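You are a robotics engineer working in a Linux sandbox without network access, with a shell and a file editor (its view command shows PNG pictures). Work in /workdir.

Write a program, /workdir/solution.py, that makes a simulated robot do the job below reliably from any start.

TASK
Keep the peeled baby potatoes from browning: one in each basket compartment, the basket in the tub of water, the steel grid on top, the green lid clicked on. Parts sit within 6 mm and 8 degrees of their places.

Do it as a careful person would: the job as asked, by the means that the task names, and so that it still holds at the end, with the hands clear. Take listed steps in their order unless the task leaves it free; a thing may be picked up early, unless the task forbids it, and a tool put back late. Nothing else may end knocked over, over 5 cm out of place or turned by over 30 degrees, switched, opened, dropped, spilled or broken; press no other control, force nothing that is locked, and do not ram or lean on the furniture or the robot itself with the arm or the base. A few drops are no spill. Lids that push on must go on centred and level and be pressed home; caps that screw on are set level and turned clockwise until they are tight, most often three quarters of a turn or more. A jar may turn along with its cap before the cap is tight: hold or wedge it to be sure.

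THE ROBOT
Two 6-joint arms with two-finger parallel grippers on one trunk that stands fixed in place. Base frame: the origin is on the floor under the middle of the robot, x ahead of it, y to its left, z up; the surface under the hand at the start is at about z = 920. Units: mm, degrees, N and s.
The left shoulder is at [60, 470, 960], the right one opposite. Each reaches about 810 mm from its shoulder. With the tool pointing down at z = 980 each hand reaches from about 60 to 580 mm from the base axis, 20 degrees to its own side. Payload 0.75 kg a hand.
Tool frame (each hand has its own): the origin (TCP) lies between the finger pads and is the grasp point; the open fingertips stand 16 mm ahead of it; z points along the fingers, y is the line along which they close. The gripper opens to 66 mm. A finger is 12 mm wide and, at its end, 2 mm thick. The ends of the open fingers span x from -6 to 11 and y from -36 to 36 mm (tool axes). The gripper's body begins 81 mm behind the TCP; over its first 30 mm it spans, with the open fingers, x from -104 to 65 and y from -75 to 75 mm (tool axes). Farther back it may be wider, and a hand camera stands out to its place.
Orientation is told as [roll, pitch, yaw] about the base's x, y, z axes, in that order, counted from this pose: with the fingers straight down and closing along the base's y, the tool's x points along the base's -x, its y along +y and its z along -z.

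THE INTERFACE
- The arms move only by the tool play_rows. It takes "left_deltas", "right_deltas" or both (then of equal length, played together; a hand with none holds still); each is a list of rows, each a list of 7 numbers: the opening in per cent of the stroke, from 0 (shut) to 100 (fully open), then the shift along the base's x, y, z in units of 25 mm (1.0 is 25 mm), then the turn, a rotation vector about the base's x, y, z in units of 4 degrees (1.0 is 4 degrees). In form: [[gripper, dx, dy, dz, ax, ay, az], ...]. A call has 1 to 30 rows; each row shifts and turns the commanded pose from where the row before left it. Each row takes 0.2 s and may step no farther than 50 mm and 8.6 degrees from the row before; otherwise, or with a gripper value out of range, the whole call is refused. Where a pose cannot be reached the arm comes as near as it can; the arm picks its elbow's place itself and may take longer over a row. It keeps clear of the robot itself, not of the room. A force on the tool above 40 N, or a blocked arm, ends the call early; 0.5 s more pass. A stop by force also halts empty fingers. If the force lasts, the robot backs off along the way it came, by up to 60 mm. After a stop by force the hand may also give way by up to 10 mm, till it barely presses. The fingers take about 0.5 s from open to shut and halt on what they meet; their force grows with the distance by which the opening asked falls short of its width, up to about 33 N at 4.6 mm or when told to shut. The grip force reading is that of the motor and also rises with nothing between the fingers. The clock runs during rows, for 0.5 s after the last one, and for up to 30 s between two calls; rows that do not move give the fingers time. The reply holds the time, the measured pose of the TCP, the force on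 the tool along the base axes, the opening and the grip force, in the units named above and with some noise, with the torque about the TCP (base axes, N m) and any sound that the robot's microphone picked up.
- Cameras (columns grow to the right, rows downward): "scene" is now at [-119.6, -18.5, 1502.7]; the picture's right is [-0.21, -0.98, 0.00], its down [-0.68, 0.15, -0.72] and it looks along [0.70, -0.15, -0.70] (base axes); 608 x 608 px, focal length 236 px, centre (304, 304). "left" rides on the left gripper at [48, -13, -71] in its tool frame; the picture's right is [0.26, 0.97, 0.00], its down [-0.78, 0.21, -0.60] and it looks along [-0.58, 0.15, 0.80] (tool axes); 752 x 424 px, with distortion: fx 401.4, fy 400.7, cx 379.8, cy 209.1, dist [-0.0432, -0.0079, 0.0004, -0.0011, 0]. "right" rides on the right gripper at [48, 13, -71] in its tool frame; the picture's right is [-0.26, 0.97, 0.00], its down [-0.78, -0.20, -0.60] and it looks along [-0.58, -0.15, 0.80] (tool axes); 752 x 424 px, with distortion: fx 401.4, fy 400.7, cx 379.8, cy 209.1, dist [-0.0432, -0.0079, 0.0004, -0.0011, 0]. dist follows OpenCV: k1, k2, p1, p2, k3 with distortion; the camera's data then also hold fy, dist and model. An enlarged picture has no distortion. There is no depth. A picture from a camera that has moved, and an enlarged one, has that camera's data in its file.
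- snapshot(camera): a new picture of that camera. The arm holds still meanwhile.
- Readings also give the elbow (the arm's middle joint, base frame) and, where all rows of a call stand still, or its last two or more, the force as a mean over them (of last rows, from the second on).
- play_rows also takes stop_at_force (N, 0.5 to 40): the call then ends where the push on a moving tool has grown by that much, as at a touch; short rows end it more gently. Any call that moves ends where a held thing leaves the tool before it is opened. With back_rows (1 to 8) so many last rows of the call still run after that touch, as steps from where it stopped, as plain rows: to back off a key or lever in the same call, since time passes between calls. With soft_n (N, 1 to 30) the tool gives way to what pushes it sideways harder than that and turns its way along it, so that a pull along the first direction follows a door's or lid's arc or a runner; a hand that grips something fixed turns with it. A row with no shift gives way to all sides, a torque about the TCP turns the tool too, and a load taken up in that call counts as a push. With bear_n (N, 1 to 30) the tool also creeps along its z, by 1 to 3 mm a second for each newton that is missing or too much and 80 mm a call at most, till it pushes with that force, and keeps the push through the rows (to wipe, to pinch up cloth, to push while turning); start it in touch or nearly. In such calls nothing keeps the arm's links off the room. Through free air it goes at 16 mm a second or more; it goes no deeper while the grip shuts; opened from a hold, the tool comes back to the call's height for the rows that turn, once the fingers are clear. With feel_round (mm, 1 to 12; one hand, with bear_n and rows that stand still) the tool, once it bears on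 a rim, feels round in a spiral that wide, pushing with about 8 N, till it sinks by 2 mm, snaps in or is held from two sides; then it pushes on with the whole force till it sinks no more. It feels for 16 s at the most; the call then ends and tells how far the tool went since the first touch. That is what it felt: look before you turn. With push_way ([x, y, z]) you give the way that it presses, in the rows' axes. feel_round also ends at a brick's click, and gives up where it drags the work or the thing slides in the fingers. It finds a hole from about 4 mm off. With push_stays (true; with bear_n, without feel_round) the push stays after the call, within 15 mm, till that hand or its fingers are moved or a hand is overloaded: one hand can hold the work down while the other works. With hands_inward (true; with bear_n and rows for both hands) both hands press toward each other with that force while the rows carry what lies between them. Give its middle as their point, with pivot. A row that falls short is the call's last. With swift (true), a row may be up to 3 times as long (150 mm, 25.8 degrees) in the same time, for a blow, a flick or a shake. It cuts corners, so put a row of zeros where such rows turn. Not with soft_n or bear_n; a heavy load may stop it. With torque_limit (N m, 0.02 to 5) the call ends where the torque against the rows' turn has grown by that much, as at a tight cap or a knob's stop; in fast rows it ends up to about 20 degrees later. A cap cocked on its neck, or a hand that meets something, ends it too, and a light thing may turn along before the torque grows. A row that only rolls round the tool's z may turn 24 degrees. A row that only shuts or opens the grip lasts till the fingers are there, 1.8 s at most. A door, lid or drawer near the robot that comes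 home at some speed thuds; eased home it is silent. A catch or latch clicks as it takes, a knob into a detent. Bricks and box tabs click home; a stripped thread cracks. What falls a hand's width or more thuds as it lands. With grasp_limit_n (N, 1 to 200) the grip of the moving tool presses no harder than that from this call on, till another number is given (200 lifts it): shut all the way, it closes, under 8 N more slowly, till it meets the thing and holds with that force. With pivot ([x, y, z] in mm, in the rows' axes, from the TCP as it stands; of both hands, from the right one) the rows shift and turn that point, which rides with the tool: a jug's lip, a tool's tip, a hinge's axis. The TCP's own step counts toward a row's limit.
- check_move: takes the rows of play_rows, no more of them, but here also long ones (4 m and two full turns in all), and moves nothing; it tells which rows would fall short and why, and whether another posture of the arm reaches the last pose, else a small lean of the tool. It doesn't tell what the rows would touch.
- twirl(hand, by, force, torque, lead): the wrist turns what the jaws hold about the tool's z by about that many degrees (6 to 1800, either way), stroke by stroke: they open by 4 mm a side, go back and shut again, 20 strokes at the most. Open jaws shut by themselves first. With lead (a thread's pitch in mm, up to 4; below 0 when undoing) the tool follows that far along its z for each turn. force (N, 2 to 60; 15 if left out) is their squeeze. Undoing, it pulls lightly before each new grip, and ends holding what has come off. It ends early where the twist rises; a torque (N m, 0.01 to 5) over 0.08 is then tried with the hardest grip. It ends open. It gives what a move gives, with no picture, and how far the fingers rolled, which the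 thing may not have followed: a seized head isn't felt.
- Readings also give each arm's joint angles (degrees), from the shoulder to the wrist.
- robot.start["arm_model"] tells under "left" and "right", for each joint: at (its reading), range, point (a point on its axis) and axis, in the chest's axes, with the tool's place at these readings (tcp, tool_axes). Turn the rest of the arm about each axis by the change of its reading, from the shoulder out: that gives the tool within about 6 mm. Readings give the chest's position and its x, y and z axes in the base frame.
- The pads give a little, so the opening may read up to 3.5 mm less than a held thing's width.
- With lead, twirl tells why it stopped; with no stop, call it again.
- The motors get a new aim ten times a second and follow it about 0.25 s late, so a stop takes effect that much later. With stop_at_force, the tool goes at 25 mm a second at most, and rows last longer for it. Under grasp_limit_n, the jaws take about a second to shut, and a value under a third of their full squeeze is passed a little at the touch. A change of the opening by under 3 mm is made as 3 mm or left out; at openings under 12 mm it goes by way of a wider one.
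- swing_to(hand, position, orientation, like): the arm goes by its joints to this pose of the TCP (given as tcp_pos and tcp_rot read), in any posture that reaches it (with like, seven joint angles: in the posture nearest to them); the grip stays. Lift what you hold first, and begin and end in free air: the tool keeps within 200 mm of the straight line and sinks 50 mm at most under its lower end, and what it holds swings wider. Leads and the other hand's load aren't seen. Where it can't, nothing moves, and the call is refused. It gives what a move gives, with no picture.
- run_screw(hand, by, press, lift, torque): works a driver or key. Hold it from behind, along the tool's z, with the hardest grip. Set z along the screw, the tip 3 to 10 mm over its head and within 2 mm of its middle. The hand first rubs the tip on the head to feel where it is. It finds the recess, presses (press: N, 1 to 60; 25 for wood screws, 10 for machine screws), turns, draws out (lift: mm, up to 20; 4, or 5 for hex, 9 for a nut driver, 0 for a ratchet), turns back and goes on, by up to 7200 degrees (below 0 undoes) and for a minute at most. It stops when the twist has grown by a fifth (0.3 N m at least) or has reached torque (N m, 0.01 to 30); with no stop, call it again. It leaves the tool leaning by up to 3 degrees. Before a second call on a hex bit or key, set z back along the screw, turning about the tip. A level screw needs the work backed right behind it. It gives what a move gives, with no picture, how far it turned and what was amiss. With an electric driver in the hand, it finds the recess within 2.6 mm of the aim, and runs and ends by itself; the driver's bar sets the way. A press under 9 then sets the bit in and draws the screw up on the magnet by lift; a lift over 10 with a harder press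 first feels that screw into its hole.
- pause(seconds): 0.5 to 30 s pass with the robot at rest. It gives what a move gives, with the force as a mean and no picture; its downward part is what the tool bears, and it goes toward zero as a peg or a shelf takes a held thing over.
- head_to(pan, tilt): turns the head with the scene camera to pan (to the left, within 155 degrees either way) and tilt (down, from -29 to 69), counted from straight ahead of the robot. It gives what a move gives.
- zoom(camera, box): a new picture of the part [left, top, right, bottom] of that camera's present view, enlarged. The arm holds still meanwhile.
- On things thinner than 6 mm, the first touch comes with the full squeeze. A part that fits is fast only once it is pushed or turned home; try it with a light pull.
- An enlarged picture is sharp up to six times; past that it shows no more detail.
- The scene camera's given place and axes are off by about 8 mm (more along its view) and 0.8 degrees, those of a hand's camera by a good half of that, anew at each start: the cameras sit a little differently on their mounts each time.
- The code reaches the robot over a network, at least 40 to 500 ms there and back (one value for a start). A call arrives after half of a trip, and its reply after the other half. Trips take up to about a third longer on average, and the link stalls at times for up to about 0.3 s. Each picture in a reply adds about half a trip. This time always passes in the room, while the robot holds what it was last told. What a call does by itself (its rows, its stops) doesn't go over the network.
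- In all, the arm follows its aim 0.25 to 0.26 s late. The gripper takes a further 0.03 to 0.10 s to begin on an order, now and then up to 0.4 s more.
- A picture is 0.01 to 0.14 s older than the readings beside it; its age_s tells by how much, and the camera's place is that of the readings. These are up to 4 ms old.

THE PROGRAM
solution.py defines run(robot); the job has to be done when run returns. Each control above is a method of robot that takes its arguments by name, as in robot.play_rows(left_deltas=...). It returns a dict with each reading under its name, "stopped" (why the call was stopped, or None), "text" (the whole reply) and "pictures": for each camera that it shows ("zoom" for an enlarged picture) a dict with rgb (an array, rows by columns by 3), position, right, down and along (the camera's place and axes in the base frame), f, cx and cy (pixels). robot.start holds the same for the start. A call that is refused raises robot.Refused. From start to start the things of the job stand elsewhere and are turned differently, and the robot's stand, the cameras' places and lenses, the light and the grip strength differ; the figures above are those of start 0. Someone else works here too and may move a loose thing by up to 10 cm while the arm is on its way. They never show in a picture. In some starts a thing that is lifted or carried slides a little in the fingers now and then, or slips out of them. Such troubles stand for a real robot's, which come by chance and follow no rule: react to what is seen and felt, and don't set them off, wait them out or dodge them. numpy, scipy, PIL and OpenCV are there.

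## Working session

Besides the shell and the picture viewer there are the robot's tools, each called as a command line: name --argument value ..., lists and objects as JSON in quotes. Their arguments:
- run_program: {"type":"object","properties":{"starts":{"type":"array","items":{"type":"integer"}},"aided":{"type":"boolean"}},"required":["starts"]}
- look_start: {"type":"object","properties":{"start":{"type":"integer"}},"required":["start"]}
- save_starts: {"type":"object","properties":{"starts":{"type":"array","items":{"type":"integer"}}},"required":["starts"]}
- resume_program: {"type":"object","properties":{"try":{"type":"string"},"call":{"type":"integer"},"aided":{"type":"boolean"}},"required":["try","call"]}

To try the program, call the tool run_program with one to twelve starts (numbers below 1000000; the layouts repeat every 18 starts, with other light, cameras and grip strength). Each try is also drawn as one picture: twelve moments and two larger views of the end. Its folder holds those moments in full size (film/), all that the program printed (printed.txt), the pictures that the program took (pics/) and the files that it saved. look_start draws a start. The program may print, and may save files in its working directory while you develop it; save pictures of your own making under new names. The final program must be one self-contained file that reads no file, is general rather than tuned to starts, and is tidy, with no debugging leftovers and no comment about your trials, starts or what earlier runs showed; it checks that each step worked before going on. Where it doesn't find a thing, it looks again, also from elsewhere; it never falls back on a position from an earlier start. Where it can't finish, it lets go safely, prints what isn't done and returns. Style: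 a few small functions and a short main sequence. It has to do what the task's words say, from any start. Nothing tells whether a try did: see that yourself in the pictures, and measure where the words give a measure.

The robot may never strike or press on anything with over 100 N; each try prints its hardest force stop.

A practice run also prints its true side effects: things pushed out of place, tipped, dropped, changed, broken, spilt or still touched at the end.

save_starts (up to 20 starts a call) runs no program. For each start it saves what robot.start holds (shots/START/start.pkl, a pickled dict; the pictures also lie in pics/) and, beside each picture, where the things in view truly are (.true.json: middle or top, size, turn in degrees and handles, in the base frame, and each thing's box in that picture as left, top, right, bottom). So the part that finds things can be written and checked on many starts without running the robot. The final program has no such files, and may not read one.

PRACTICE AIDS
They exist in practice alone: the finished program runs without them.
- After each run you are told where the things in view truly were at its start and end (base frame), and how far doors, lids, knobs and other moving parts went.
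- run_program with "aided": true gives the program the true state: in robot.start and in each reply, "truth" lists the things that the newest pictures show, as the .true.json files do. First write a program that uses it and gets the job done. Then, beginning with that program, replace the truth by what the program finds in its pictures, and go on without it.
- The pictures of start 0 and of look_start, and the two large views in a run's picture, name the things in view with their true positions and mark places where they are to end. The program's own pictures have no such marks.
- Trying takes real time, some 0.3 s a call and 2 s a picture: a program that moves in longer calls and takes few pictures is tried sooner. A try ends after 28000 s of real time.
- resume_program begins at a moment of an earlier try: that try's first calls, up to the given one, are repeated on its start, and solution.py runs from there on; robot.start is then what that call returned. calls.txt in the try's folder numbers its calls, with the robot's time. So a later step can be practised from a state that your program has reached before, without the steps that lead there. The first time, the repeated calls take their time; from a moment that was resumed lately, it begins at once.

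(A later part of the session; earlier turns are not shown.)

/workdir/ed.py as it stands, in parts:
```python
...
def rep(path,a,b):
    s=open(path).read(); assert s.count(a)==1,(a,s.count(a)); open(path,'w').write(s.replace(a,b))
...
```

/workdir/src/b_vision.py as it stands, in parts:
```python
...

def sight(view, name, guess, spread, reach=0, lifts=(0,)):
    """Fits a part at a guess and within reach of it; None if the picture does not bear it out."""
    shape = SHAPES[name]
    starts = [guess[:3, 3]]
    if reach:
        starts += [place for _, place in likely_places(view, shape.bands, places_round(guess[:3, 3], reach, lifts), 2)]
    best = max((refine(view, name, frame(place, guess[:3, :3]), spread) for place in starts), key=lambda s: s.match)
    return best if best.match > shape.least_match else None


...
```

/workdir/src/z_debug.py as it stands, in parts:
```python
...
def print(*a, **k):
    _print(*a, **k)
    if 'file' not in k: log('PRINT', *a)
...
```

```bash
cd /workdir && cat src/f_job.py src/g_main.py src/z_debug.py build.sh
```

```text
# ---------------------------------------------------------------- taking, carrying and letting go

def hover_over(cell, plan, pose, opening):
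    """Brings the planned hand in front of a thing, with the other hand out of the way."""
    if plan.cost == np.inf:
        raise Trouble("neither hand can get at it")
    park(cell, but=plan.arm)
    plan.arm.opening = opening
    swing(cell, plan.arm, backed(pose @ plan.grip, HOVER))
    plan.arm.settle(backed(pose @ plan.grip, HOVER), 3)


def grasp(plan, thing, pose, width, force):
    """Goes in, shuts the fingers and makes sure that they hold something of about this width."""
    arm = plan.arm
    arm.opening = plan.opening
    arm.glide(pose @ plan.grip)
    arm.settle(pose @ plan.grip, 1.2)
    arm.grip(0, grasp_limit_n=force)
    if not 0.7 * width < arm.width < 1.25 * width + 2:
        raise Trouble(f"the {arm.side} hand closed to {arm.width:.0f} mm, not on {width:.0f} mm")
    arm.load, arm.held, arm.taken_from = thing, inverse(arm.pose) @ pose, pose


def carry(cell, arm, end):
    """Takes the load to just above its end pose; gives the pose there."""
    way = carry_way(cell, arm.load, arm.pose @ arm.held, end)
    for pose in way:
        arm.glide(pose @ inverse(arm.held), 30)
    return way[-1]


def lower(arm, end):
    goal = end @ inverse(arm.held)
    arm.glide(goal, 9)
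    arm.settle(goal, 1.5)


def withdraw(arm):
    """Draws the hand back and up."""
    arm.glide(shifted(arm.pose, [*-HOVER * arm.pose[:2, 2], HOVER]), 15)


def release(cell, arm):
    if isinstance(arm.load, str):
        cell.parts[arm.load] = arm.pose @ arm.held
    arm.load = None
    arm.open_by(14)
    withdraw(arm)


def let_go(cell, arm):
    """After a failed step: puts back whatever the hand still holds, and draws the hand back."""
    mishaps = Trouble, cell.robot.Refused
    if arm.load is not None:
        with suppress(*mishaps):
            arm.grip(0)
            if arm.width > 8:
                carry(cell, arm, arm.taken_from)
        with suppress(*mishaps):
            if arm.width > 8:
                lower(arm, upright(arm.pose @ arm.held, arm.taken_from[2, 3]))
    if arm.load is not None or arm.pose[2, 3] < TABLE + 170:
        with suppress(*mishaps):
            release(cell, arm)


# ---------------------------------------------------------------- potatoes

def free_compartments(cell):
    """The compartments of the basket in which no potato shows."""
    look_again(cell, "basket")
    basket = cell.parts["basket"]
    view = cell.zoom(basket[:3, 3] + 30 * UP, 110)
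    spots = combinations(range(6, 62, 2), range(6, 62, 2), (32,))
    spots = spots[norm(spots[:, :2]) < 64]
    pixels = view.project(np.stack([apply(basket @ frame(axes=about(2, 90 * k)), spots) for k in range(4)]))
    shares = ((sample(view.blurred("pale", 1), pixels) > 125) & (sample(view.blurred("green", 1), pixels) < 18)).mean(1)
    return [k for k in range(4) if shares[k] < 0.07]


def loose_potatoes(cell, views, height):
    """The potatoes outside the basket that these views show."""
    places = places_round(np.array([cell.place_of("tub")[0] + 35, -60, height]), (205, 570))
    for name in ("basket", "tub"):
        places = places[norm((places - cell.place_of(name))[:, :2]) > 88]
    found = []
    for potato in sorted((p for view in views for p in find_potatoes(view, places, 0.82)), key=lambda p: -p.match):
        if all(norm(potato.pose[:3, 3] - other.pose[:3, 3]) > 28 for other in found):
            found.append(potato)
    return found


def choose_potato(cell, free):
    """The potato to fetch next and the plan for it; the hands' cameras search where the scene camera shows none."""
    lying = TABLE + POTATO[2]
    for views, height in chain([(scene_tiles(cell), lying + BOARD / 2)], (([view], lying) for view in hand_views(cell))):
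        cell.potatoes, best = loose_potatoes(cell, views, height), (NO_PLAN, None)
        for potato in sorted(cell.potatoes, key=lambda p: norm(p.pose[:3, 3] - cell.place_of("basket"))):
            misses = sum(norm(potato.pose[:3, 3] - other) < 25 for other in cell.missed)
            plan = plan_fetch(cell, potato, free) if misses < 4 else NO_PLAN
            doubt = 5 * misses + 200 * max(0.93 - potato.match, 0)
            best = min(best, (plan._replace(cost=plan.cost + doubt), potato), key=lambda pair: pair[0].cost)
            if best[0].cost < 5:
                break
        if best[1]:
            return best
    raise Trouble("no loose potato is to be seen within reach")


def take_potato(cell, plan, potato):
    place = potato.pose[:3, 3]
    cell.missed.append(place)
    hover_over(cell, plan, potato.pose, plan.opening)
    near = find_potatoes(cell.snapshot(plan.arm), places_round(place, 9), 0.55)
    if not near or norm(near[0].pose[:3, 3] - place) > 13:
        raise Trouble("the potato is not where it was")
    grasp(plan, potato, frame(crossing(place, [potato, near[0]]), potato.pose[:3, :3]), 2 * POTATO[1], 15)
    cell.missed.pop()
    cell.potatoes = [other for other in cell.potatoes if other is not potato]


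def drop_in_basket(cell, arm, free):
    """Carries the held potato low into a free compartment and lets it go there."""
    arm.glide(shifted(arm.pose, 40 * UP), 20)
    for _ in range(4):
        plan = plan_drop(cell, arm, arm.held, free)
        if plan.cost == np.inf:
            raise Trouble("no compartment is in reach")
        above = shifted(plan.grip, (OVER_POST - (plan.grip @ arm.held)[2, 3]) * UP)
        swing(cell, arm, cell.parts["basket"] @ above)
        arm.settle(cell.parts["basket"] @ above, 3)
        if look_again(cell, "basket") < 8:
            break
    basket = cell.parts["basket"]
    arm.settle(basket @ above, 1.5)
    arm.glide(basket @ plan.grip, 9)
    arm.settle(basket @ plan.grip, 1.5)
    arm.load = None
    arm.open_by(8)
    arm.glide(basket @ above, 12)


def fill_basket(cell):
    """True if the basket is full; else brings one more potato nearer."""
    free = free_compartments(cell)
    if not free:
        cell.potatoes = []
        return True
    plan, potato = choose_potato(cell, free)
    take_potato(cell, plan, potato)
    if plan.end is None:
        drop_in_basket(cell, plan.arm, free)
    else:
        carry(cell, plan.arm, plan.end)
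        lower(plan.arm, plan.end)
        release(cell, plan.arm)


# ---------------------------------------------------------------- basket, grid and lid

def take_part(cell, plan, name):
    arm, shape, pose = plan.arm, SHAPES[name], cell.parts[name]
    hover_over(cell, plan, pose, FULL_OPENING)
    seen = sight(cell.snapshot(arm), name, pose, [5, 5, 5, 2, 2, 2], 12)
    handle = shape.grip_height * UP
    if not seen or norm(apply(seen.pose, handle) - apply(pose, handle)) > 10:
        raise Trouble(f"the {name} is not where it was")
    grasp(plan, name, shifted(pose, apply(seen.pose, handle) - apply(pose, handle)), shape.grip_width, 200)
    arm.held = shifted(arm.held, apply(arm.held, handle) * [0, -1, 0])


def line_up(cell, arm, goal):
    """Moves the hand until the scene camera sees the held part at the goal."""
    for _ in range(5):
        arm.settle(goal @ inverse(arm.held), 0.8)
        guess = arm.pose @ arm.held
        seen = sight(cell.zoom(guess[:3, 3] + 20 * UP, 115), arm.load, guess, [4, 4, 4, 5, 5, 5], 15, (-10, 0))
        if not seen:
            raise Trouble(f"the {arm.load} is not seen in the hand")
        arm.held = inverse(arm.pose) @ seen.pose
        if size(gap(seen.pose, guess)) < 1.5:
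            return


def deliver(cell, name, seat):
    """Puts a part on its seat in the tub or, where no hand reaches both, down on the way there."""
    plan = plan_step(cell, name, cell.parts[name], lambda arm, start: plan_move(cell, arm, name, start, [seat])[0])
    arm, seated = plan.arm, plan.arm and norm(plan.end[:3, 3] - seat) < 1
    take_part(cell, plan, name)
    above = carry(cell, arm, plan.end)
    if seated and look_again(cell, "tub") > 3:
        raise Trouble("the tub has been moved")
    line_up(cell, arm, above)
    if seated:
        mouth = upright(plan.end, TABLE + SHAPES["tub"].height + 3) @ inverse(arm.held)
        arm.glide(mouth, 9)
        arm.settle(mouth, 0.7)
    lower(arm, plan.end)
    release(cell, arm)


def seat_in_tub(cell, name):
    look_again(cell, "tub")
    return upright(cell.parts["tub"], TABLE + SEATS[name])[:3, 3]


def find_post(cell):
    """Finds the sunken basket by the tip of its post, which refraction does not displace; None if it is not there."""
    seat = seat_in_tub(cell, "basket")
    view = cell.zoom(seat + 60 * UP, 110)
    facing = frame(seat, about(2, heading(seat - view.pose[:3, 3])))
    seen = max((refine(view, "post", shifted(facing, shift), [5, 5, 0.3, 0.2, 0.2], 4)
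                for shift in combinations((-4, 0, 4), (-4, 0, 4), (0,))), key=lambda sighting: sighting.match)
    if seen.match > SHAPES["post"].least_match and norm(seen.pose[:3, 3] - seat) < 7:
        cell.parts["basket"] = seen.pose
        return seen


def sink_basket(cell):
    """True if the basket stands in the tub; else moves it nearer."""
    if find_post(cell):
        return True
    if fill_basket(cell):
        deliver(cell, "basket", seat_in_tub(cell, "basket"))


def hub_is_on(post):
    """Whether steel covers the post below its green tip."""
    spots = apply(post.pose, combinations((-6,), (-3, 0, 3), (70, 82))).reshape(3, 2, 3)
    shaft, tip = sample(post.view.blurred("green", 1), post.view.project(spots)).mean(0)
    return shaft < 0.45 * tip


def lay_grid(cell):
    """True if the grid lies on the basket; else moves it nearer."""
    post = find_post(cell)
    if post and hub_is_on(post):
        cell.parts["grid"] = shifted(post.pose, BASKET_RIM * UP)
        return True
    look_again(cell, "grid")
    deliver(cell, "grid", cell.place_of("basket") + BASKET_RIM * UP)


def clicked(cell):
    return any(word in arm.heard for arm in cell.arms.values() for word in ("snap", "click"))


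def press_lid(cell):
    """Presses the knob firmly with the shut fingertips, then harder until the lid has clicked."""
    plan = cheapest(plan_press(cell, arm) for arm in cell.arms.values())
    hover_over(cell, plan, cell.parts["lid"], 0)
    arm, touch = plan.arm, cell.parts["lid"] @ plan.grip
    arm.glide(shifted(touch, 8 * UP))
    arm.settle(shifted(touch, 8 * UP))
    arm.glide(touch, 4)
    for force in range(5, 34, 4):
        if force < 18 or not clicked(cell):
            arm.press(force)
            cell.pressed = force > 16
    withdraw(arm)


def close_lid(cell):
    """True if the lid has been pressed home and has clicked; else moves it nearer or presses it."""
    look_again(cell, "lid")
    offset = cell.place_of("lid") - upright(cell.parts["tub"], TABLE + SEATS["lid"])[:3, 3]
    if norm(offset) < 6 and tilt(cell.parts["lid"]) < 1.3:
        if cell.pressed and clicked(cell):
            return True
        press_lid(cell)
        return False
    cell.pressed = False
    for arm in cell.arms.values():
        arm.heard = ""
    if offset[2] < -40:
        look_again(cell, "tub")
    deliver(cell, "lid", upright(cell.parts["tub"], TABLE + SEATS["lid"])[:3, 3])


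# ---------------------------------------------------------------- the job

def get_ready(cell):
    survey(cell)
    for arm in cell.arms.values():
        calibrate(cell, arm)
    return True


def persist(cell, step, rounds):
    """Repeats a step, each time from a fresh look with the hands clear, until it sees its work done."""
    for _ in range(rounds):
        try:
            park(cell)
            if step(cell):
                return True
        except (Trouble, cell.robot.Refused) as trouble:
            print(f"Starting the step anew: {trouble}.")
            for arm in cell.arms.values():
                let_go(cell, arm)
    return False


STEPS = [("finding the parts", get_ready, 3), ("a potato in each compartment", fill_basket, 18),
         ("the basket in the tub", sink_basket, 10), ("the grid on top", lay_grid, 9), ("the lid clicked on", close_lid, 10)]


def run(robot):
    cell = Cell(robot)
    for done, (_, step, rounds) in enumerate(STEPS):
        if not persist(cell, step, rounds):
            print("Not done:", "; ".join(name for name, _, _ in STEPS[done:]))
            with suppress(Trouble):
                park(cell)
            return
    print("Done: the potatoes are under water, under the grid and the lid.")


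import pickle, time as _time, traceback
np.set_printoptions(precision=1, suppress=True, linewidth=200)
LOG = open("log.txt", "w")
STATE = dict(call=0, truth={}, clock=0)
def log(*a):
    print(f"[{STATE['call']} {STATE['clock']:.0f}s]", *a, file=LOG, flush=True)
class Spy:
    def __init__(s, r): s.r = r; s.start = r.start; s.Refused = r.Refused
    def __getattr__(s, n):
        def f(**k):
            rep = getattr(s.r, n)(**k); STATE['call'] += 1; STATE['clock'] = rep.get('clock', STATE['clock'])
            if rep.get('truth'): STATE['truth'] = rep['truth']
            if 'left_wrist_force' in rep:
                STATE['force'] = {s: np.array(rep[s + '_wrist_force']) for s in SHOULDER}; STATE['torque'] = {s: np.array(rep[s + '_ft_torque']) for s in SHOULDER}
            if n == 'play_rows' and any(w in rep['text'] for w in ('short', 'reach', 'near')): log('ODD', rep['text'][:300])
            if rep.get('stopped'): log('STOPPED', rep['stopped'])
            for line in rep['text'].splitlines():
                if any(w in line.lower() for w in ('sound', 'click', 'thud', 'heard')): log('TEXT', line)
            return rep
        return f
def pp(T):
    return f"{T[:3,3]} tilt {tilt(T):.1f} yaw {heading(T[:,0]):.0f}"
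def tp(T):
    z = T[:3, 2]; return f"{T[:3,3]} lean {np.degrees(np.arccos(-z[2])):.0f} to {heading(z):.0f} x {heading(T[:,0]):.0f}"
def wrap(name, after, owner=None):
    f = getattr(owner, name) if owner else globals()[name]
    def g(*a, **k):
        t0 = _time.time(); c0 = STATE['call']
        try: r = f(*a, **k)
        except Trouble as e: log(name, 'TROUBLE', e); raise
        s = after(r, *a, **k)
        if s is not None: log(name, s, f"({STATE['call']-c0} calls {_time.time()-t0:.1f}s)")
        return r
    if owner: setattr(owner, name, g)
    else: globals()[name] = g
def truth(word):
    return [(*map(int, t['centre']), t.get('tilt')) for t in STATE['truth'] if word in t['name'].split()[-1] and 'centre' in t]
def pl(p): return f"cost {p.cost:.1f} {p.arm.side} {tp(p.grip)} open {p.opening} end {None if p.end is None else pp(p.end)}" if p.arm else 'none'
wrap('sight', lambda r, v, n, g, *a: f"{n} " + (f"match {r.match:.2f} {pp(r.pose)} off {gap(r.pose,g)} sd {np.sqrt(np.diag(scatter(n,r)))[:5]} truth {truth(n)}" if r else 'none'))
wrap('survey', lambda r, c: str({n: pp(p) for n, p in c.parts.items()}) + ' SCENE ' + str(c.scene_error.round(6).tolist()))
wrap('fit_errors', lambda r, c, arm, s: f"{r}/{len(s)}")
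wrap('calibrate', lambda r, c, arm: arm.errors)
wrap('settle', lambda r, arm, goal, *a: f"{arm.side} miss {gap(goal,arm.pose)} trim {arm.trim}", Arm)
wrap('glide', lambda r, arm, goal, *a: f"{arm.side} {tp(goal)} miss {gap(goal,arm.pose)} w {arm.width}", Arm)
wrap('grip', lambda r, arm, *a, **k: f"{arm.side} width {arm.width}", Arm)
wrap('swing', lambda r, c, arm, goal, *a: f"{arm.side} {tp(goal)} q {arm.q.round()} miss {gap(goal,arm.pose)}")
wrap('loose_potatoes', lambda r, *a: [f"{p.pose[:3,3]} {heading(p.pose[:,0]):.0f} {p.match:.2f}" for p in r])
wrap('free_compartments', lambda r, *a: r)
wrap('crossing', lambda r, p, q: f"{r} from {p} near {q[1].pose[:3,3]} turn {heading(q[0].pose[:,0]):.0f} {heading(q[1].pose[:,0]):.0f} match {q[1].match:.2f} truth {[t for t in truth('potato') if norm(r-t[:3])<30]}")
wrap('reset_aim', lambda r, arm, p: f'{arm.side} lead {arm.aim-arm.q}', Arm)
wrap('grasp', lambda r, plan, *a: f"{pl(plan)} held {plan.arm.held[:3,3]}")
wrap('plan_drop', lambda r, c, arm, *a: pl(r) if arm.load is not None else None)
wrap('plan_step', lambda r, *a: pl(r))
wrap('plan_press', lambda r, *a: pl(r))
wrap('resting_places', lambda r, *a: r)
wrap('line_up', lambda r, c, arm, g: f"miss {gap(g, arm.pose @ arm.held)}")
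wrap('hub_is_on', lambda r, *a: r)
wrap('find_post', lambda r, c: f"{r and r.match} {pp(c.parts['basket'])} tub {c.place_of('tub')} truth {truth('basket')} {truth('tub')}")
wrap('look_again', lambda r, c, n: f"{n} moved {r:.1f} {pp(c.parts[n])}")
wrap('let_go', lambda r, c, arm: arm.side)
wrap('press', lambda r, arm, f: f"{f} N {tp(arm.pose)} lead {arm.aim-arm.q} force {STATE['force'][arm.side]}", Arm)
SERVO = []
_play = Arm.play
def play(self, *a, **k):
    _play(self, *a, **k)
    SERVO.append((self.side, self.aim, self.q, STATE['force'][self.side], STATE['torque'][self.side]))
Arm.play = play
_park = park
def park(cell, but=None):
    _park(cell, but)
    if but is None and len(cell.parts) == 4:
        state = dict(scene=cell.scene_error, parts=cell.parts, potatoes=[tuple(p) for p in cell.potatoes], arms={s: (a.errors, a.aim, a.opening) for s, a in cell.arms.items()})
        with open('states.pkl', 'ab') as f: pickle.dump((STATE['call'], state), f)
_run = run
_print = print
def print(*a, **k):
    _print(*a, **k)
    if 'file' not in k: log('PRINT', *a)
def run(robot):
    try: _run(Spy(robot))
    except Exception:
        log(traceback.format_exc()); print(traceback.format_exc()[-600:])
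    import resource; log('RSS MB', resource.getrusage(resource.RUSAGE_SELF).ru_maxrss // 1000, 'cpu', _time.process_time())
    pickle.dump(SERVO, open('servo.pkl', 'wb'))
#!/bin/bash
cd /workdir; cat src/[a-g]_*.py "$@" > solution.py; python3 -c "import ast;ast.parse(open('solution.py').read())"
```

```bash
cd /workdir && cat ed.py && grep -h "sight basket" runs/011_*/log.txt runs/012_*/log.txt | awk '{print $5,$6}' | sort | uniq -c | head -40; grep -h -B3 "line_up" runs/011_*/log.txt runs/012_*/log.txt | grep "sight" | awk '{print $4,$6}' | sort | uniq -c
```

```text
def sub(path,a,b,new):
    s=open(path).read(); i=s.index(a); j=s.index(b,i+1) if b else len(s)
    open(path,'w').write(s[:i]+new+s[j:])
def rep(path,a,b):
    s=open(path).read(); assert s.count(a)==1,(a,s.count(a)); open(path,'w').write(s.replace(a,b))
A,B,C,D,P,J,G,Z=('src/'+n+'.py' for n in 'a_geom b_vision c_arm d_cell e_plan f_job g_main z_debug'.split())
      1 match 0.19
     14 match 0.20
      2 match 0.21
      2 match 0.26
      1 match 0.27
      3 match 0.28
      4 match 0.29
      6 match 0.30
      4 match 0.31
      7 match 0.32
      7 match 0.33
     13 match 0.34
     22 match 0.35
     24 match 0.36
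     29 match 0.37
     20 match 0.38
     26 match 0.39
     29 match 0.40
     28 match 0.41
     16 match 0.42
     15 match 0.43
      9 match 0.44
      5 match 0.45
      1 match 0.46
      8 match 0.47
      8 match 0.48
      3 match 0.49
      8 match 0.50
      7 match 0.51
      4 match 0.52
      2 match 0.53
      2 match 0.54
      1 match 0.55
      1 match 0.56
      1 match 0.65
      4 match 0.66
      2 match 0.67
      1 match 0.68
      3 match 0.69
      1 match 0.70
      2 basket 0.26
      3 basket 0.28
      2 basket 0.29
      4 basket 0.30
      1 basket 0.31
      2 basket 0.32
      3 basket 0.33
      4 basket 0.34
      8 basket 0.35
      3 basket 0.36
      3 basket 0.37
      1 grid 0.41
      2 grid 0.45
      1 grid 0.50
      1 grid 0.56
      1 grid 0.58
      1 grid 0.59
      1 grid 0.61
      1 grid 0.62
      2 grid 0.63
      2 grid 0.65
      2 grid 0.68
      1 grid 0.69
      1 grid 0.70
      1 grid 0.77
      1 grid 0.87
      1 lid 0.82
      2 lid 0.85
      2 lid 0.86
      1 lid 0.87
      1 lid 0.88
      2 lid 0.93
      1 lid 0.94
      1 lid 0.95
      3 lid 0.96
      5 lid 0.97
      1 lid 0.98
```

```bash
cd /workdir && python3 - <<'E'
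from ed import *
rep(B,"def sight(view, name, guess, spread, reach=0, lifts=(0,)):","def sight(view, name, guess, spread, reach=0, lifts=(0,), strictness=1.0):")
rep(B,"return best if best.match > shape.least_match else None","return best if best.match > strictness * shape.least_match else None")
rep(J,"[4, 4, 4, 5, 5, 5], 15, (-10, 0))","[4, 4, 4, 5, 5, 5], 15, (-10, 0), 0.8)")
E
./build.sh src/z_debug.py; python3 -c "
print([(s,s%18) for s in (89,76,91,92,94,102,105,107,111,113,118,122)])"; cp -r src tmp/src_ctx5
```

```text
[(89, 17), (76, 4), (91, 1), (92, 2), (94, 4), (102, 12), (105, 15), (107, 17), (111, 3), (113, 5), (118, 10), (122, 14)]
```

run_program --starts '[89,76,91,92,94,102,105,107,111,113,118,122]' --aided true

```text
start 89: the program ran to its end; ended at 1863 s after 603 calls; force stops 0; side effects: none; picture: runs/013_start89/film.png
truly, at the start (base frame, mm): soaking basket middle [471.0, 319.0, 963.0], turned -90.0 degrees; baby potato middle [314.0, 331.0, 945.0], turned -1.0 degrees; baby potato middle [320.0, 257.0, 945.0], turned 12.0 degrees; baby potato middle [282.0, 151.0, 938.0], turned -35.0 degrees; steel sinker grid middle [477.0, 154.0, 934.0], turned -87.0 degrees; soaking tub lid middle [421.0, -284.0, 938.0], turned -58.0 degrees; glass soaking tub middle [395.0, -40.0, 970.0], turned -90.0 degrees; narrow prep board middle [324.0, 219.0, 924.0], turned -85.0 degrees; measuring jug middle [630.0, 100.0, 992.0], turned -90.0 degrees; sponge middle [620.0, 320.0, 936.0]
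truly, at the end (base frame, mm): soaking basket middle [470.0, 318.0, 963.0], turned -90.0 degrees; baby potato middle [496.0, 356.0, 940.0], turned 41.0 degrees; baby potato middle [499.0, 284.0, 940.0], turned -44.0 degrees; baby potato middle [432.0, 293.0, 940.0], turned 32.0 degrees; steel sinker grid middle [477.0, 154.0, 934.0], turned -87.0 degrees; soaking tub lid middle [421.0, -284.0, 938.0], turned -58.0 degrees; narrow prep board middle [321.0, 210.0, 924.0], turned -85.0 degrees; sponge middle [620.0, 320.0, 936.0]; peeled potato middle [690.0, -581.0, 982.0], turned -71.0 degrees
truly, parts that move: cloth drawer slides from 0 (shut) to 350 (open) mm: 0 at the start, 0 to 0 on the way, 0 at the end
Starting the step anew: the potato is not where it was.
Starting the step anew: the potato is not where it was.
Starting the step anew: the potato is not where it was.
Starting the step anew: the potato is not where it was.
Starting the step anew: no loose potato is to be seen within reach.
Starting the step anew: no loose potato is to be seen within reach.
Starting the step anew: no loose potato is to be seen within reach.
Starting the step anew: no loose potato is to be seen within reach.
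Starting the step anew: no loose potato is to be seen within reach.
Starting the step anew: no loose potato is to be seen within reach.
Starting the step anew: no loose potato is to be seen within reach.
Starting the step anew: no loose potato is to be seen within reach.
Starting the step anew: no loose potato is to be seen within reach.
Starting the step anew: no loose potato is to be seen within reach.
Starting the step anew: no loose potato is to be seen within reach.
Not done: a potato in each compartment; the basket in the tub; the grid on top; the lid clicked on

start 76: the program ran to its end; ended at 753 s after 428 calls; force stops 0; side effects: none; picture: runs/013_start76/film.png
truly, at the start (base frame, mm): soaking basket middle [557.0, 339.0, 963.0], turned -101.0 degrees; baby potato middle [368.0, 331.0, 939.0], turned -90.0 degrees; baby potato middle [413.0, 250.0, 945.0], turned 8.0 degrees; baby potato middle [416.0, 174.0, 945.0], turned -179.0 degrees; baby potato middle [541.0, -183.0, 936.0], turned -39.0 degrees; steel sinker grid middle [563.0, 140.0, 934.0], turned -83.0 degrees; soaking tub lid middle [512.0, -369.0, 938.0], turned 19.0 degrees; glass soaking tub middle [495.0, -40.0, 970.0], turned -90.0 degrees; narrow prep board middle [414.0, 212.0, 924.0], turned -89.0 degrees
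truly, at the end (base frame, mm): steel sinker grid middle [493.0, -39.0, 990.0], turned -68.0 degrees; soaking tub lid middle [493.0, -39.0, 1032.0], turned 19.0 degrees; narrow prep board middle [414.0, 212.0, 924.0], turned -89.0 degrees
truly, parts that move: cloth drawer slides from 0 (shut) to 350 (open) mm: 0 at the start, 0 to 0 on the way, 0 at the end
Done: the potatoes are under water, under the grid and the lid.

start 91: the program ran to its end; ended at 1018 s after 661 calls; force stops 6, the hardest at 40 N; side effects: none; picture: runs/013_start91/film.png
truly, at the start (base frame, mm): soaking basket middle [455.0, 115.0, 963.0], turned -90.0 degrees; baby potato middle [296.0, 148.0, 945.0], turned -96.0 degrees; baby potato middle [278.0, -283.0, 936.0], turned -90.0 degrees; baby potato middle [326.0, -13.0, 945.0], turned -175.0 degrees; steel sinker grid middle [478.0, -50.0, 934.0], turned -95.0 degrees; soaking tub lid middle [407.0, -460.0, 938.0], turned -106.0 degrees; glass soaking tub middle [395.0, -240.0, 970.0], turned -90.0 degrees; cloth drawer middle [459.0, -500.0, 781.0], slid to 0.0 (shut 0.0, open 350.0)
truly, at the end (base frame, mm): soaking basket middle [387.0, -241.0, 969.0], turned -114.0 degrees; baby potato middle [373.0, -206.0, 946.0], turned 111.0 degrees; steel sinker grid middle [388.0, -241.0, 990.0], turned -92.0 degrees; soaking tub lid middle [388.0, -239.0, 1031.0], turned -107.0 degrees; glass soaking tub middle [388.0, -239.0, 970.0], turned -89.0 degrees; cloth drawer middle [459.0, -500.0, 781.0], slid to 0.0 (shut 0.0, open 350.0)
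truly, parts that move: cloth drawer slides from 0 (shut) to 350 (open) mm: 0 at the start, 0 to 0 on the way, 0 at the end
Starting the step anew: the right arm stopped: stopped in row 4 (right hand): the force on the tool passed its limit at 40 N (the readings are from after the stop); the commanded pose is now the measured one.
Starting the step anew: the right arm stopped: stopped in row 4 (right hand): the force on the tool passed its limit at 40 N (the readings are from after the stop); the commanded pose is now the measured one.
Starting the step anew: the right arm stopped: stopped in row 4 (right hand): the force on the tool passed its limit at 40 N (the readings are from after the stop); the commanded pose is now the measured one.
Starting the step anew: the right arm stopped: stopped in row 4 (right hand): the force on the tool passed its limit at 40 N (the readings are from after the stop); the commanded pose is now the measured one.
Starting the step anew: the right arm stopped: stopped in row 3 (right hand): the force on the tool passed its limit at 40 N (the readings are from after the stop); the commanded pose is now the measured one.
Starting the step anew: the right arm stopped: stopped in row 3 (right hand): the force on the tool passed its limit at 40 N (the readings are from after the stop); the commanded pose is now the measured one.
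Done: the potatoes are under water, under the grid and the lid.

start 92: the program ran to its end; ended at 671 s after 398 calls; force stops 0; side effects: none; picture: runs/013_start92/film.png
truly, at the start (base frame, mm): soaking basket middle [496.0, 252.0, 963.0], turned 94.0 degrees; baby potato middle [372.0, 292.0, 945.0], turned -6.0 degrees; baby potato middle [321.0, 228.0, 936.0], turned 50.0 degrees; baby potato middle [372.0, 142.0, 945.0], turned 180.0 degrees; baby potato middle [347.0, 45.0, 945.0], turned 113.0 degrees; steel sinker grid middle [490.0, 87.0, 934.0], turned -87.0 degrees; soaking tub lid middle [465.0, -354.0, 938.0], turned 35.0 degrees; glass soaking tub middle [445.0, -90.0, 970.0], turned -90.0 degrees; narrow prep board middle [372.0, 180.0, 924.0], turned -90.0 degrees
truly, at the end (base frame, mm): steel sinker grid middle [442.0, -91.0, 990.0], turned -55.0 degrees; soaking tub lid middle [444.0, -89.0, 1032.0], turned 35.0 degrees; narrow prep board middle [372.0, 180.0, 924.0], turned -90.0 degrees
truly, parts that move: cloth drawer slides from 0 (shut) to 350 (open) mm: 0 at the start, 0 to 0 on the way, 0 at the end
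Starting the step anew: the left arm stopped: stopped in row 4 (left hand): the held thing left the tool; the commanded pose is now the measured one.
Done: the potatoes are under water, under the grid and the lid.

start 94: the program ran to its end; ended at 2042 s after 719 calls; force stops 4, the hardest at 41 N; side effects: none; picture: runs/013_start94/film.png
truly, at the start (base frame, mm): soaking basket middle [557.0, 339.0, 963.0], turned -101.0 degrees; baby potato middle [368.0, 331.0, 939.0], turned -90.0 degrees; baby potato middle [413.0, 250.0, 945.0], turned 8.0 degrees; baby potato middle [416.0, 174.0, 945.0], turned -179.0 degrees; baby potato middle [541.0, -183.0, 936.0], turned -39.0 degrees; steel sinker grid middle [563.0, 140.0, 934.0], turned -83.0 degrees; soaking tub lid middle [512.0, -369.0, 938.0], turned 19.0 degrees; glass soaking tub middle [495.0, -40.0, 970.0], turned -90.0 degrees; narrow prep board middle [414.0, 212.0, 924.0], turned -89.0 degrees
truly, at the end (base frame, mm): soaking basket middle [557.0, 339.0, 963.0], turned -101.0 degrees; baby potato middle [527.0, 368.0, 941.0], turned 134.0 degrees; baby potato middle [515.0, 320.0, 940.0], turned 29.0 degrees; baby potato middle [594.0, 363.0, 941.0], turned 31.0 degrees; baby potato middle [541.0, -183.0, 936.0], turned -39.0 degrees; steel sinker grid middle [563.0, 140.0, 934.0], turned -83.0 degrees; soaking tub lid middle [512.0, -369.0, 938.0], turned 19.0 degrees; narrow prep board middle [415.0, 212.0, 924.0], turned -89.0 degrees
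truly, parts that move: cloth drawer slides from 0 (shut) to 350 (open) mm: 0 at the start, 0 to 0 on the way, 0 at the end
Starting the step anew: the right arm stopped: stopped in row 2 (right hand): the force on the tool passed its limit at 40 N (the readings are from after the stop); the commanded pose is now the measured one.
Starting the step anew: the right arm stopped: stopped in row 2 (right hand): the force on the tool passed its limit at 41 N (the readings are from after the stop); the commanded pose is now the measured one.
Starting the step anew: the right arm stopped: stopped in row 2 (right hand): the force on the tool passed its limit at 40 N (the readings are from after the stop); the commanded pose is now the measured one.
Starting the step anew: the right arm stopped: stopped in row 2 (right hand): the force on the tool passed its limit at 40 N (the readings are from after the stop); the commanded pose is now the measured one.
Starting the step anew: no loose potato is to be seen within reach.
Starting the step anew: no loose potato is to be seen within reach.
Starting the step anew: no loose potato is to be seen within reach.
Starting the step anew: no loose potato is to be seen within reach.
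Starting the step anew: no loose potato is to be seen within reach.
Starting the step anew: no loose potato is to be seen within reach.
Starting the step anew: no loose potato is to be seen within reach.
Starting the step anew: no loose potato is to be seen within reach.
Starting the step anew: no loose potato is to be seen within reach.
Starting the step anew: no loose potato is to be seen within reach.
Starting the step anew: no loose potato is to be seen within reach.
Not done: a potato in each compartment; the basket in the tub; the grid on top; the lid clicked on

start 102: the program ran to its end; ended at 694 s after 441 calls; force stops 0; side effects: none; picture: runs/013_start102/film.png
truly, at the start (base frame, mm): soaking basket middle [562.0, 258.0, 963.0], turned -85.0 degrees; baby potato middle [377.0, 270.0, 939.0], turned -54.0 degrees; baby potato middle [369.0, 202.0, 936.0], turned 104.0 degrees; baby potato middle [426.0, 143.0, 945.0], turned 179.0 degrees; baby potato middle [437.0, 43.0, 945.0], turned 91.0 degrees; steel sinker grid middle [550.0, 85.0, 934.0], turned -88.0 degrees; soaking tub lid middle [531.0, -403.0, 938.0], turned -171.0 degrees; glass soaking tub middle [495.0, -90.0, 970.0], turned -90.0 degrees; narrow prep board middle [426.0, 181.0, 924.0], turned -91.0 degrees
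truly, at the end (base frame, mm): steel sinker grid middle [495.0, -89.0, 990.0], turned -89.0 degrees; soaking tub lid middle [495.0, -90.0, 1031.0], turned -171.0 degrees; narrow prep board middle [426.0, 181.0, 924.0], turned -91.0 degrees
truly, parts that move: cloth drawer slides from 0 (shut) to 350 (open) mm: 0 at the start, 0 to 0 on the way, 0 at the end
Done: the potatoes are under water, under the grid and the lid.

start 105: the program ran to its end; ended at 664 s after 378 calls; force stops 0; side effects: none; picture: runs/013_start105/film.png
truly, at the start (base frame, mm): soaking basket middle [455.0, 215.0, 963.0], turned -90.0 degrees; baby potato middle [343.0, 264.0, 945.0], turned 0.0 degrees; baby potato middle [321.0, 168.0, 945.0], turned 7.0 degrees; baby potato middle [277.0, 82.0, 940.0], turned -138.0 degrees; baby potato middle [345.0, -12.0, 945.0], turned -107.0 degrees; steel sinker grid middle [455.0, 42.0, 934.0], turned -90.0 degrees; soaking tub lid middle [395.0, -397.0, 938.0], turned 92.0 degrees; narrow prep board middle [322.0, 130.0, 924.0], turned -90.0 degrees; glass soaking tub middle [395.0, -140.0, 970.0], turned -90.0 degrees; measuring jug middle [630.0, 0.0, 992.0], turned -90.0 degrees; sponge middle [620.0, 220.0, 936.0]
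truly, at the end (base frame, mm): soaking basket middle [392.0, -140.0, 969.0], turned -91.0 degrees; baby potato middle [419.0, -103.0, 946.0], turned 43.0 degrees; baby potato middle [421.0, -171.0, 947.0], turned 131.0 degrees; baby potato middle [367.0, -174.0, 946.0], turned -123.0 degrees; baby potato middle [362.0, -112.0, 947.0], turned -60.0 degrees; steel sinker grid middle [392.0, -139.0, 990.0], turned -91.0 degrees; soaking tub lid middle [394.0, -139.0, 1031.0], turned 92.0 degrees; cloth drawer middle [459.0, -400.0, 781.0], slid to 0.0 (shut 0.0, open 350.0); glass soaking tub middle [394.0, -139.0, 970.0], turned -90.0 degrees
truly, parts that move: cloth drawer slides from 0 (shut) to 350 (open) mm: 0 at the start, 0 to 0 on the way, 0 at the end
Done: the potatoes are under water, under the grid and the lid.

start 107: the program ran to its end; ended at 961 s after 524 calls; force stops 1, the hardest at 40 N; side effects: none; picture: runs/013_start107/film.png
truly, at the start (base frame, mm): soaking basket middle [471.0, 319.0, 963.0], turned -90.0 degrees; baby potato middle [314.0, 331.0, 945.0], turned -1.0 degrees; baby potato middle [320.0, 257.0, 945.0], turned 12.0 degrees; baby potato middle [282.0, 151.0, 938.0], turned -35.0 degrees; steel sinker grid middle [477.0, 154.0, 934.0], turned -87.0 degrees; soaking tub lid middle [421.0, -284.0, 938.0], turned -58.0 degrees; narrow prep board middle [324.0, 220.0, 924.0], turned -85.0 degrees; glass soaking tub middle [395.0, -40.0, 970.0], turned -90.0 degrees; measuring jug middle [630.0, 100.0, 992.0], turned -90.0 degrees; sponge middle [620.0, 320.0, 936.0]; peeled potato middle [690.0, -581.0, 982.0], turned -71.0 degrees; cloth drawer middle [459.0, -300.0, 781.0], slid to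 0.0 (shut 0.0, open 350.0)
truly, at the end (base frame, mm): steel sinker grid middle [387.0, -35.0, 990.0], turned -86.0 degrees; soaking tub lid middle [391.0, -39.0, 1032.0], turned -58.0 degrees; narrow prep board middle [323.0, 219.0, 924.0], turned -85.0 degrees; peeled potato middle [690.0, -581.0, 982.0], turned -71.0 degrees; sponge middle [620.0, 320.0, 936.0]
truly, parts that move: cloth drawer slides from 0 (shut) to 350 (open) mm: 0 at the start, 0 to 0 on the way, 0 at the end
Starting the step anew: the right arm stopped: stopped in row 4 (right hand): the force on the tool passed its limit at 40 N (the readings are from after the stop); the commanded pose is now the measured one.
Starting the step anew: the left hand met something.
Done: the potatoes are under water, under the grid and the lid.

start 111: the program ran to its end; ended at 560 s after 384 calls; force stops 0; side effects: none; picture: runs/013_start111/film.png
truly, at the start (base frame, mm): soaking basket middle [523.0, 265.0, 963.0], turned -89.0 degrees; baby potato middle [375.0, 307.0, 945.0], turned -8.0 degrees; baby potato middle [315.0, 227.0, 936.0], turned 64.0 degrees; baby potato middle [320.0, 113.0, 937.0], turned -80.0 degrees; baby potato middle [344.0, 48.0, 945.0], turned -4.0 degrees; steel sinker grid middle [512.0, 89.0, 934.0], turned -92.0 degrees; soaking tub lid middle [449.0, -315.0, 938.0], turned -109.0 degrees; narrow prep board middle [371.0, 195.0, 924.0], turned -92.0 degrees; glass soaking tub middle [445.0, -90.0, 970.0], turned -90.0 degrees
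truly, at the end (base frame, mm): steel sinker grid middle [441.0, -84.0, 990.0], turned -95.0 degrees; soaking tub lid middle [442.0, -86.0, 1032.0], turned -110.0 degrees; narrow prep board middle [371.0, 195.0, 924.0], turned -92.0 degrees
truly, parts that move: cloth drawer slides from 0 (shut) to 350 (open) mm: 0 at the start, 0 to 0 on the way, 0 at the end
Starting the step anew: the grid is not where it was.
Done: the potatoes are under water, under the grid and the lid.

start 113: the program ran to its end; ended at 661 s after 390 calls; force stops 0; side effects: none; picture: runs/013_start113/film.png
truly, at the start (base frame, mm): soaking basket middle [507.0, 364.0, 963.0], turned -96.0 degrees; baby potato middle [362.0, 247.0, 945.0], turned 0.0 degrees; baby potato middle [349.0, 353.0, 945.0], turned -29.0 degrees; baby potato middle [332.0, 27.0, 936.0], turned -88.0 degrees; baby potato middle [358.0, 140.0, 945.0], turned -19.0 degrees; steel sinker grid middle [513.0, 181.0, 934.0], turned 91.0 degrees; soaking tub lid middle [431.0, -234.0, 938.0], turned 139.0 degrees; narrow prep board middle [361.0, 268.0, 924.0], turned -91.0 degrees; glass soaking tub middle [445.0, 10.0, 970.0], turned -90.0 degrees; measuring jug middle [680.0, 150.0, 992.0], turned -90.0 degrees; sponge middle [670.0, 370.0, 936.0]
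truly, at the end (base frame, mm): steel sinker grid middle [445.0, 9.0, 990.0], turned 96.0 degrees; soaking tub lid middle [445.0, 10.0, 1031.0], turned 136.0 degrees; narrow prep board middle [361.0, 268.0, 924.0], turned -91.0 degrees
truly, parts that move: cloth drawer slides from 0 (shut) to 350 (open) mm: 0 at the start, 0 to 0 on the way, 0 at the end
Starting the step anew: the left arm stopped: stopped in row 4 (left hand): the held thing left the tool; the commanded pose is now the measured one.
Done: the potatoes are under water, under the grid and the lid.

start 118: the program ran to its end; ended at 616 s after 380 calls; force stops 0; side effects: none; picture: runs/013_start118/film.png
truly, at the start (base frame, mm): soaking basket middle [505.0, 265.0, 963.0], turned -90.0 degrees; baby potato middle [372.0, 292.0, 945.0], turned -6.0 degrees; baby potato middle [390.0, 214.0, 945.0], turned 7.0 degrees; baby potato middle [327.0, 120.0, 938.0], turned -116.0 degrees; baby potato middle [390.0, 41.0, 945.0], turned -111.0 degrees; steel sinker grid middle [521.0, 104.0, 934.0], turned -89.0 degrees; soaking tub lid middle [474.0, -375.0, 938.0], turned -160.0 degrees; glass soaking tub middle [445.0, -90.0, 970.0], turned -90.0 degrees; narrow prep board middle [372.0, 180.0, 924.0], turned -90.0 degrees
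truly, at the end (base frame, mm): steel sinker grid middle [438.0, -75.0, 990.0], turned -92.0 degrees; soaking tub lid middle [437.0, -77.0, 1031.0], turned -163.0 degrees; narrow prep board middle [372.0, 180.0, 924.0], turned -90.0 degrees
truly, parts that move: cloth drawer slides from 0 (shut) to 350 (open) mm: 0 at the start, 0 to 0 on the way, 0 at the end
Done: the potatoes are under water, under the grid and the lid.

start 122: the program ran to its end; ended at 621 s after 406 calls; force stops 0; side effects: none; picture: runs/013_start122/film.png
truly, at the start (base frame, mm): soaking basket middle [567.0, 322.0, 963.0], turned -89.0 degrees; baby potato middle [445.0, 364.0, 945.0], turned 82.0 degrees; baby potato middle [440.0, 249.0, 945.0], turned -176.0 degrees; baby potato middle [422.0, 192.0, 945.0], turned 180.0 degrees; baby potato middle [428.0, 85.0, 945.0], turned -72.0 degrees; steel sinker grid middle [585.0, 154.0, 934.0], turned -91.0 degrees; soaking tub lid middle [461.0, -268.0, 938.0], turned -135.0 degrees; glass soaking tub middle [495.0, -40.0, 970.0], turned -90.0 degrees; narrow prep board middle [422.0, 230.0, 924.0], turned -90.0 degrees
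truly, at the end (base frame, mm): steel sinker grid middle [495.0, -38.0, 990.0], turned -82.0 degrees; soaking tub lid middle [493.0, -37.0, 1031.0], turned -135.0 degrees; narrow prep board middle [422.0, 230.0, 924.0], turned -90.0 degrees
truly, parts that move: cloth drawer slides from 0 (shut) to 350 (open) mm: 0 at the start, 0 to 0 on the way, 0 at the end
Starting the step anew: the left arm stopped: stopped in row 4 (left hand): the held thing left the tool; the commanded pose is now the measured one.
Done: the potatoes are under water, under the grid and the lid.
```

```bash
cd /workdir; for s in 94 91; do echo == $s; grep -m2 -B9 -A3 "STOPPED" runs/013_start$s/log.txt | cut -c1-230; done
```

```text
== 94
[149 296s] look_again basket moved 0.3 [574.7 328.4 919.9] tilt 0.0 yaw -12 (1 calls 1.6s)
[150 296s] free_compartments [3] (2 calls 2.9s)
[152 296s] loose_potatoes ['[ 554.4 -194.2  941. ] 144 1.00'] (0 calls 0.8s)
[153 296s] resting_places [array([427.2,  79.5, 945. ]), array([427.2, 109.5, 945. ]), array([427.2, 139.5, 945. ])] (1 calls 2.1s)
[153 296s] plan_step cost 14.4 right [3.6 3.1 6.4] lean 37 to -140 x -160 open 62 end [427.2  79.5 945. ] tilt 0.0 yaw 174 (1 calls 3.9s)
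[155 310s] swing right [ 510.8 -197.5  999.5] lean 37 to 4 x -16 q [  41.   13.   92.  -29.   47. -111.] miss [ 0.4  3.2  0.4 -0.  -0.1  0.3] (2 calls 7.4s)
[156 312s] settle right miss [-1.7  0.3 -1.2 -0.2  0.1 -0.1] trim [ 0.2  0.2 -0.4 -0.1  0.1 -0. ] (1 calls 1.3s)
[157 312s] crossing [ 555.9 -195.7  939.3] from [ 554.4 -194.2  941. ] near [ 555.2 -197.2  941. ] turn 144 128 match 0.89 truth [(541, -183, 936, 22)] (0 calls 0.0s)
[163 320s] glide right [ 551.2 -196.1  945.7] lean 37 to 4 x -16 miss [ -0.5  -4.1 -14.1  -1.3   1.4  -0.2] w 61.9 (6 calls 7.6s)
[167 325s] STOPPED stopped in row 2 (right hand): the force on the tool passed its limit at 40 N (the readings are from after the stop); the commanded pose is now the measured one
[167 325s] settle TROUBLE the right arm stopped: stopped in row 2 (right hand): the force on the tool passed its limit at 40 N (the readings are from after the stop); the commanded pose is now the measured one
[167 325s] grasp TROUBLE the right arm stopped: stopped in row 2 (right hand): the force on the tool passed its limit at 40 N (the readings are from after the stop); the commanded pose is now the measured one
[167 325s] PRINT Starting the step anew: the right arm stopped: stopped in row 2 (right hand): the force on the tool passed its limit at 40 N (the readings are from after the stop); the commanded pose is now the measured one.
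--
[178 344s] look_again basket moved 0.0 [574.7 328.4 919.9] tilt 0.0 yaw -12 (1 calls 2.4s)
[179 344s] free_compartments [3] (2 calls 4.1s)
[181 344s] loose_potatoes ['[ 554.4 -194.2  941. ] 144 1.00'] (0 calls 0.7s)
[182 344s] resting_places [array([427.2,  79.5, 945. ]), array([427.2, 109.5, 945. ]), array([427.2, 139.5, 945. ])] (1 calls 1.5s)
[182 344s] plan_step cost 14.4 right [3.6 3.1 6.4] lean 37 to -140 x -160 open 62 end [427.2  79.5 945. ] tilt 0.0 yaw 174 (1 calls 3.4s)
[184 359s] swing right [ 510.8 -197.5  999.5] lean 37 to 4 x -16 q [  41.   13.   92.  -28.   48. -111.] miss [ 0.6  2.  -0.3 -0.2 -0.5  0.5] (2 calls 10.9s)
[184 359s] settle right miss [ 0.6  2.  -0.3 -0.2 -0.5  0.5] trim [0. 0. 0. 0. 0. 0.] (0 calls 0.0s)
[185 359s] crossing [ 554.4 -195.2  940.3] from [ 554.4 -194.2  941. ] near [ 553.6 -196.3  941. ] turn 144 128 match 0.88 truth [(541, -183, 936, 22)] (0 calls 0.0s)
[191 366s] glide right [ 549.6 -195.5  946.7] lean 37 to 4 x -16 miss [ -1.5  -4.  -13.3  -1.3   1.5   0.1] w 61.9 (6 calls 7.5s)
[196 373s] STOPPED stopped in row 2 (right hand): the force on the tool passed its limit at 41 N (the readings are from after the stop); the commanded pose is now the measured one
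[196 373s] settle TROUBLE the right arm stopped: stopped in row 2 (right hand): the force on the tool passed its limit at 41 N (the readings are from after the stop); the commanded pose is now the measured one
[196 373s] grasp TROUBLE the right arm stopped: stopped in row 2 (right hand): the force on the tool passed its limit at 41 N (the readings are from after the stop); the commanded pose is now the measured one
[196 373s] PRINT Starting the step anew: the right arm stopped: stopped in row 2 (right hand): the force on the tool passed its limit at 41 N (the readings are from after the stop); the commanded pose is now the measured one.
== 91
[243 419s] settle right miss [-0.1 -1.1 -0.6 -0.4 -0.   0. ] trim [0. 0. 0. 0. 0. 0.] (0 calls 0.0s)
[244 419s] sight basket match 0.33 [433.4 113.8 918.5] tilt 0.4 yaw -1 off [-0.7  0.6 -1.5 -0.3  0.2  0.3] sd [0.5 0.5 0.6 0.3 0.3] truth [(455, 116, 963, 0)] (0 calls 0.1s)
[250 426s] glide right [430.  111.3 996.3] lean 50 to 39 x 39 miss [ 0.7 -0.6 -2.2 -0.1  0.  -0.1] w 43.7 (6 calls 6.6s)
[255 432s] settle right miss [ 0.7  0.2  0.9  0.2 -0.1  0.1] trim [ 0.1 -0.2  0.9 -0.4 -0.4  0.3] (5 calls 4.5s)
[256 433s] grip right width 12.8 (1 calls 1.7s)
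[256 433s] grasp cost 3.5 right [-3.5 -3.  77.9] lean 50 to 40 x 40 open 44 end [ 364.4 -238.   926. ] tilt 0.0 yaw -31 held [-55.2  -0.1  54.1] (12 calls 12.8s)
[257 435s] glide right [ 429.1  110.8 1020.5] lean 50 to 38 x 39 miss [ 0.   0.4  7.6  0.4 -0.5  0.2] w 12.8 (1 calls 2.0s)
[258 436s] glide right [ 424.3   87.5 1020.5] lean 50 to 36 x 37 miss [ 2.6 -2.7 23.8  1.8 -1.4 -0.1] w 12.8 (1 calls 2.3s)
[260 439s] glide right [ 419.6   64.2 1020.5] lean 50 to 34 x 35 miss [ 2.2 -6.6 23.5  1.4 -0.5 -0.7] w 12.8 (2 calls 8.7s)
[261 440s] STOPPED stopped in row 4 (right hand): the force on the tool passed its limit at 40 N (the readings are from after the stop); the commanded pose is now the measured one
[261 440s] glide TROUBLE the right arm stopped: stopped in row 4 (right hand): the force on the tool passed its limit at 40 N (the readings are from after the stop); the commanded pose is now the measured one
[261 440s] PRINT Starting the step anew: the right arm stopped: stopped in row 4 (right hand): the force on the tool passed its limit at 40 N (the readings are from after the stop); the commanded pose is now the measured one.
[261 440s] let_go left (0 calls 0.0s)
--
[286 482s] settle right miss [ 0.8 -0.5 -0.8  0.  -0.  -0.1] trim [0. 0. 0. 0. 0. 0.] (0 calls 0.0s)
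[287 482s] sight basket match 0.34 [433.3 115.1 918.2] tilt 0.4 yaw 0 off [-0.6  0.6 -1.7 -0.4  0.2  0.3] sd [0.5 0.5 0.6 0.3 0.3] truth [(455, 117, 963, 0)] (0 calls 0.1s)
[293 489s] glide right [430.  112.5 996. ] lean 50 to 40 x 40 miss [ 0.4  0.6 -0.7  0.1 -0.1 -0.2] w 44.1 (6 calls 6.0s)
[293 489s] settle right miss [ 0.4  0.6 -0.7  0.1 -0.1 -0.2] trim [-0.1  0.3 -0.4  0.3  0.3 -0.6] (0 calls 0.0s)
[294 491s] grip right width 12.8 (1 calls 2.6s)
[294 491s] grasp cost 3.5 right [-3.5 -3.  77.9] lean 50 to 40 x 40 open 44 end [ 364.4 -238.   926. ] tilt 0.0 yaw -30 held [-56.9  -0.4  54.3] (7 calls 8.7s)
[295 492s] glide right [ 430.   112.  1021.7] lean 50 to 40 x 40 miss [-0.2  0.7  6.6  0.4 -0.5  0.3] w 12.8 (1 calls 3.0s)
[296 494s] glide right [ 425.2   88.6 1021.7] lean 50 to 38 x 38 miss [ 0.4 -2.8 23.6  2.  -1.4 -0.2] w 12.8 (1 calls 3.2s)
[298 497s] glide right [ 420.5   65.2 1021.7] lean 50 to 36 x 36 miss [-0.6 -5.5 23.2  1.3 -0.8 -0.2] w 12.8 (2 calls 5.3s)
[299 498s] STOPPED stopped in row 4 (right hand): the force on the tool passed its limit at 40 N (the readings are from after the stop); the commanded pose is now the measured one
[299 498s] glide TROUBLE the right arm stopped: stopped in row 4 (right hand): the force on the tool passed its limit at 40 N (the readings are from after the stop); the commanded pose is now the measured one
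[299 498s] PRINT Starting the step anew: the right arm stopped: stopped in row 4 (right hand): the force on the tool passed its limit at 40 N (the readings are from after the stop); the commanded pose is now the measured one.
[299 498s] let_go left (0 calls 0.0s)
```

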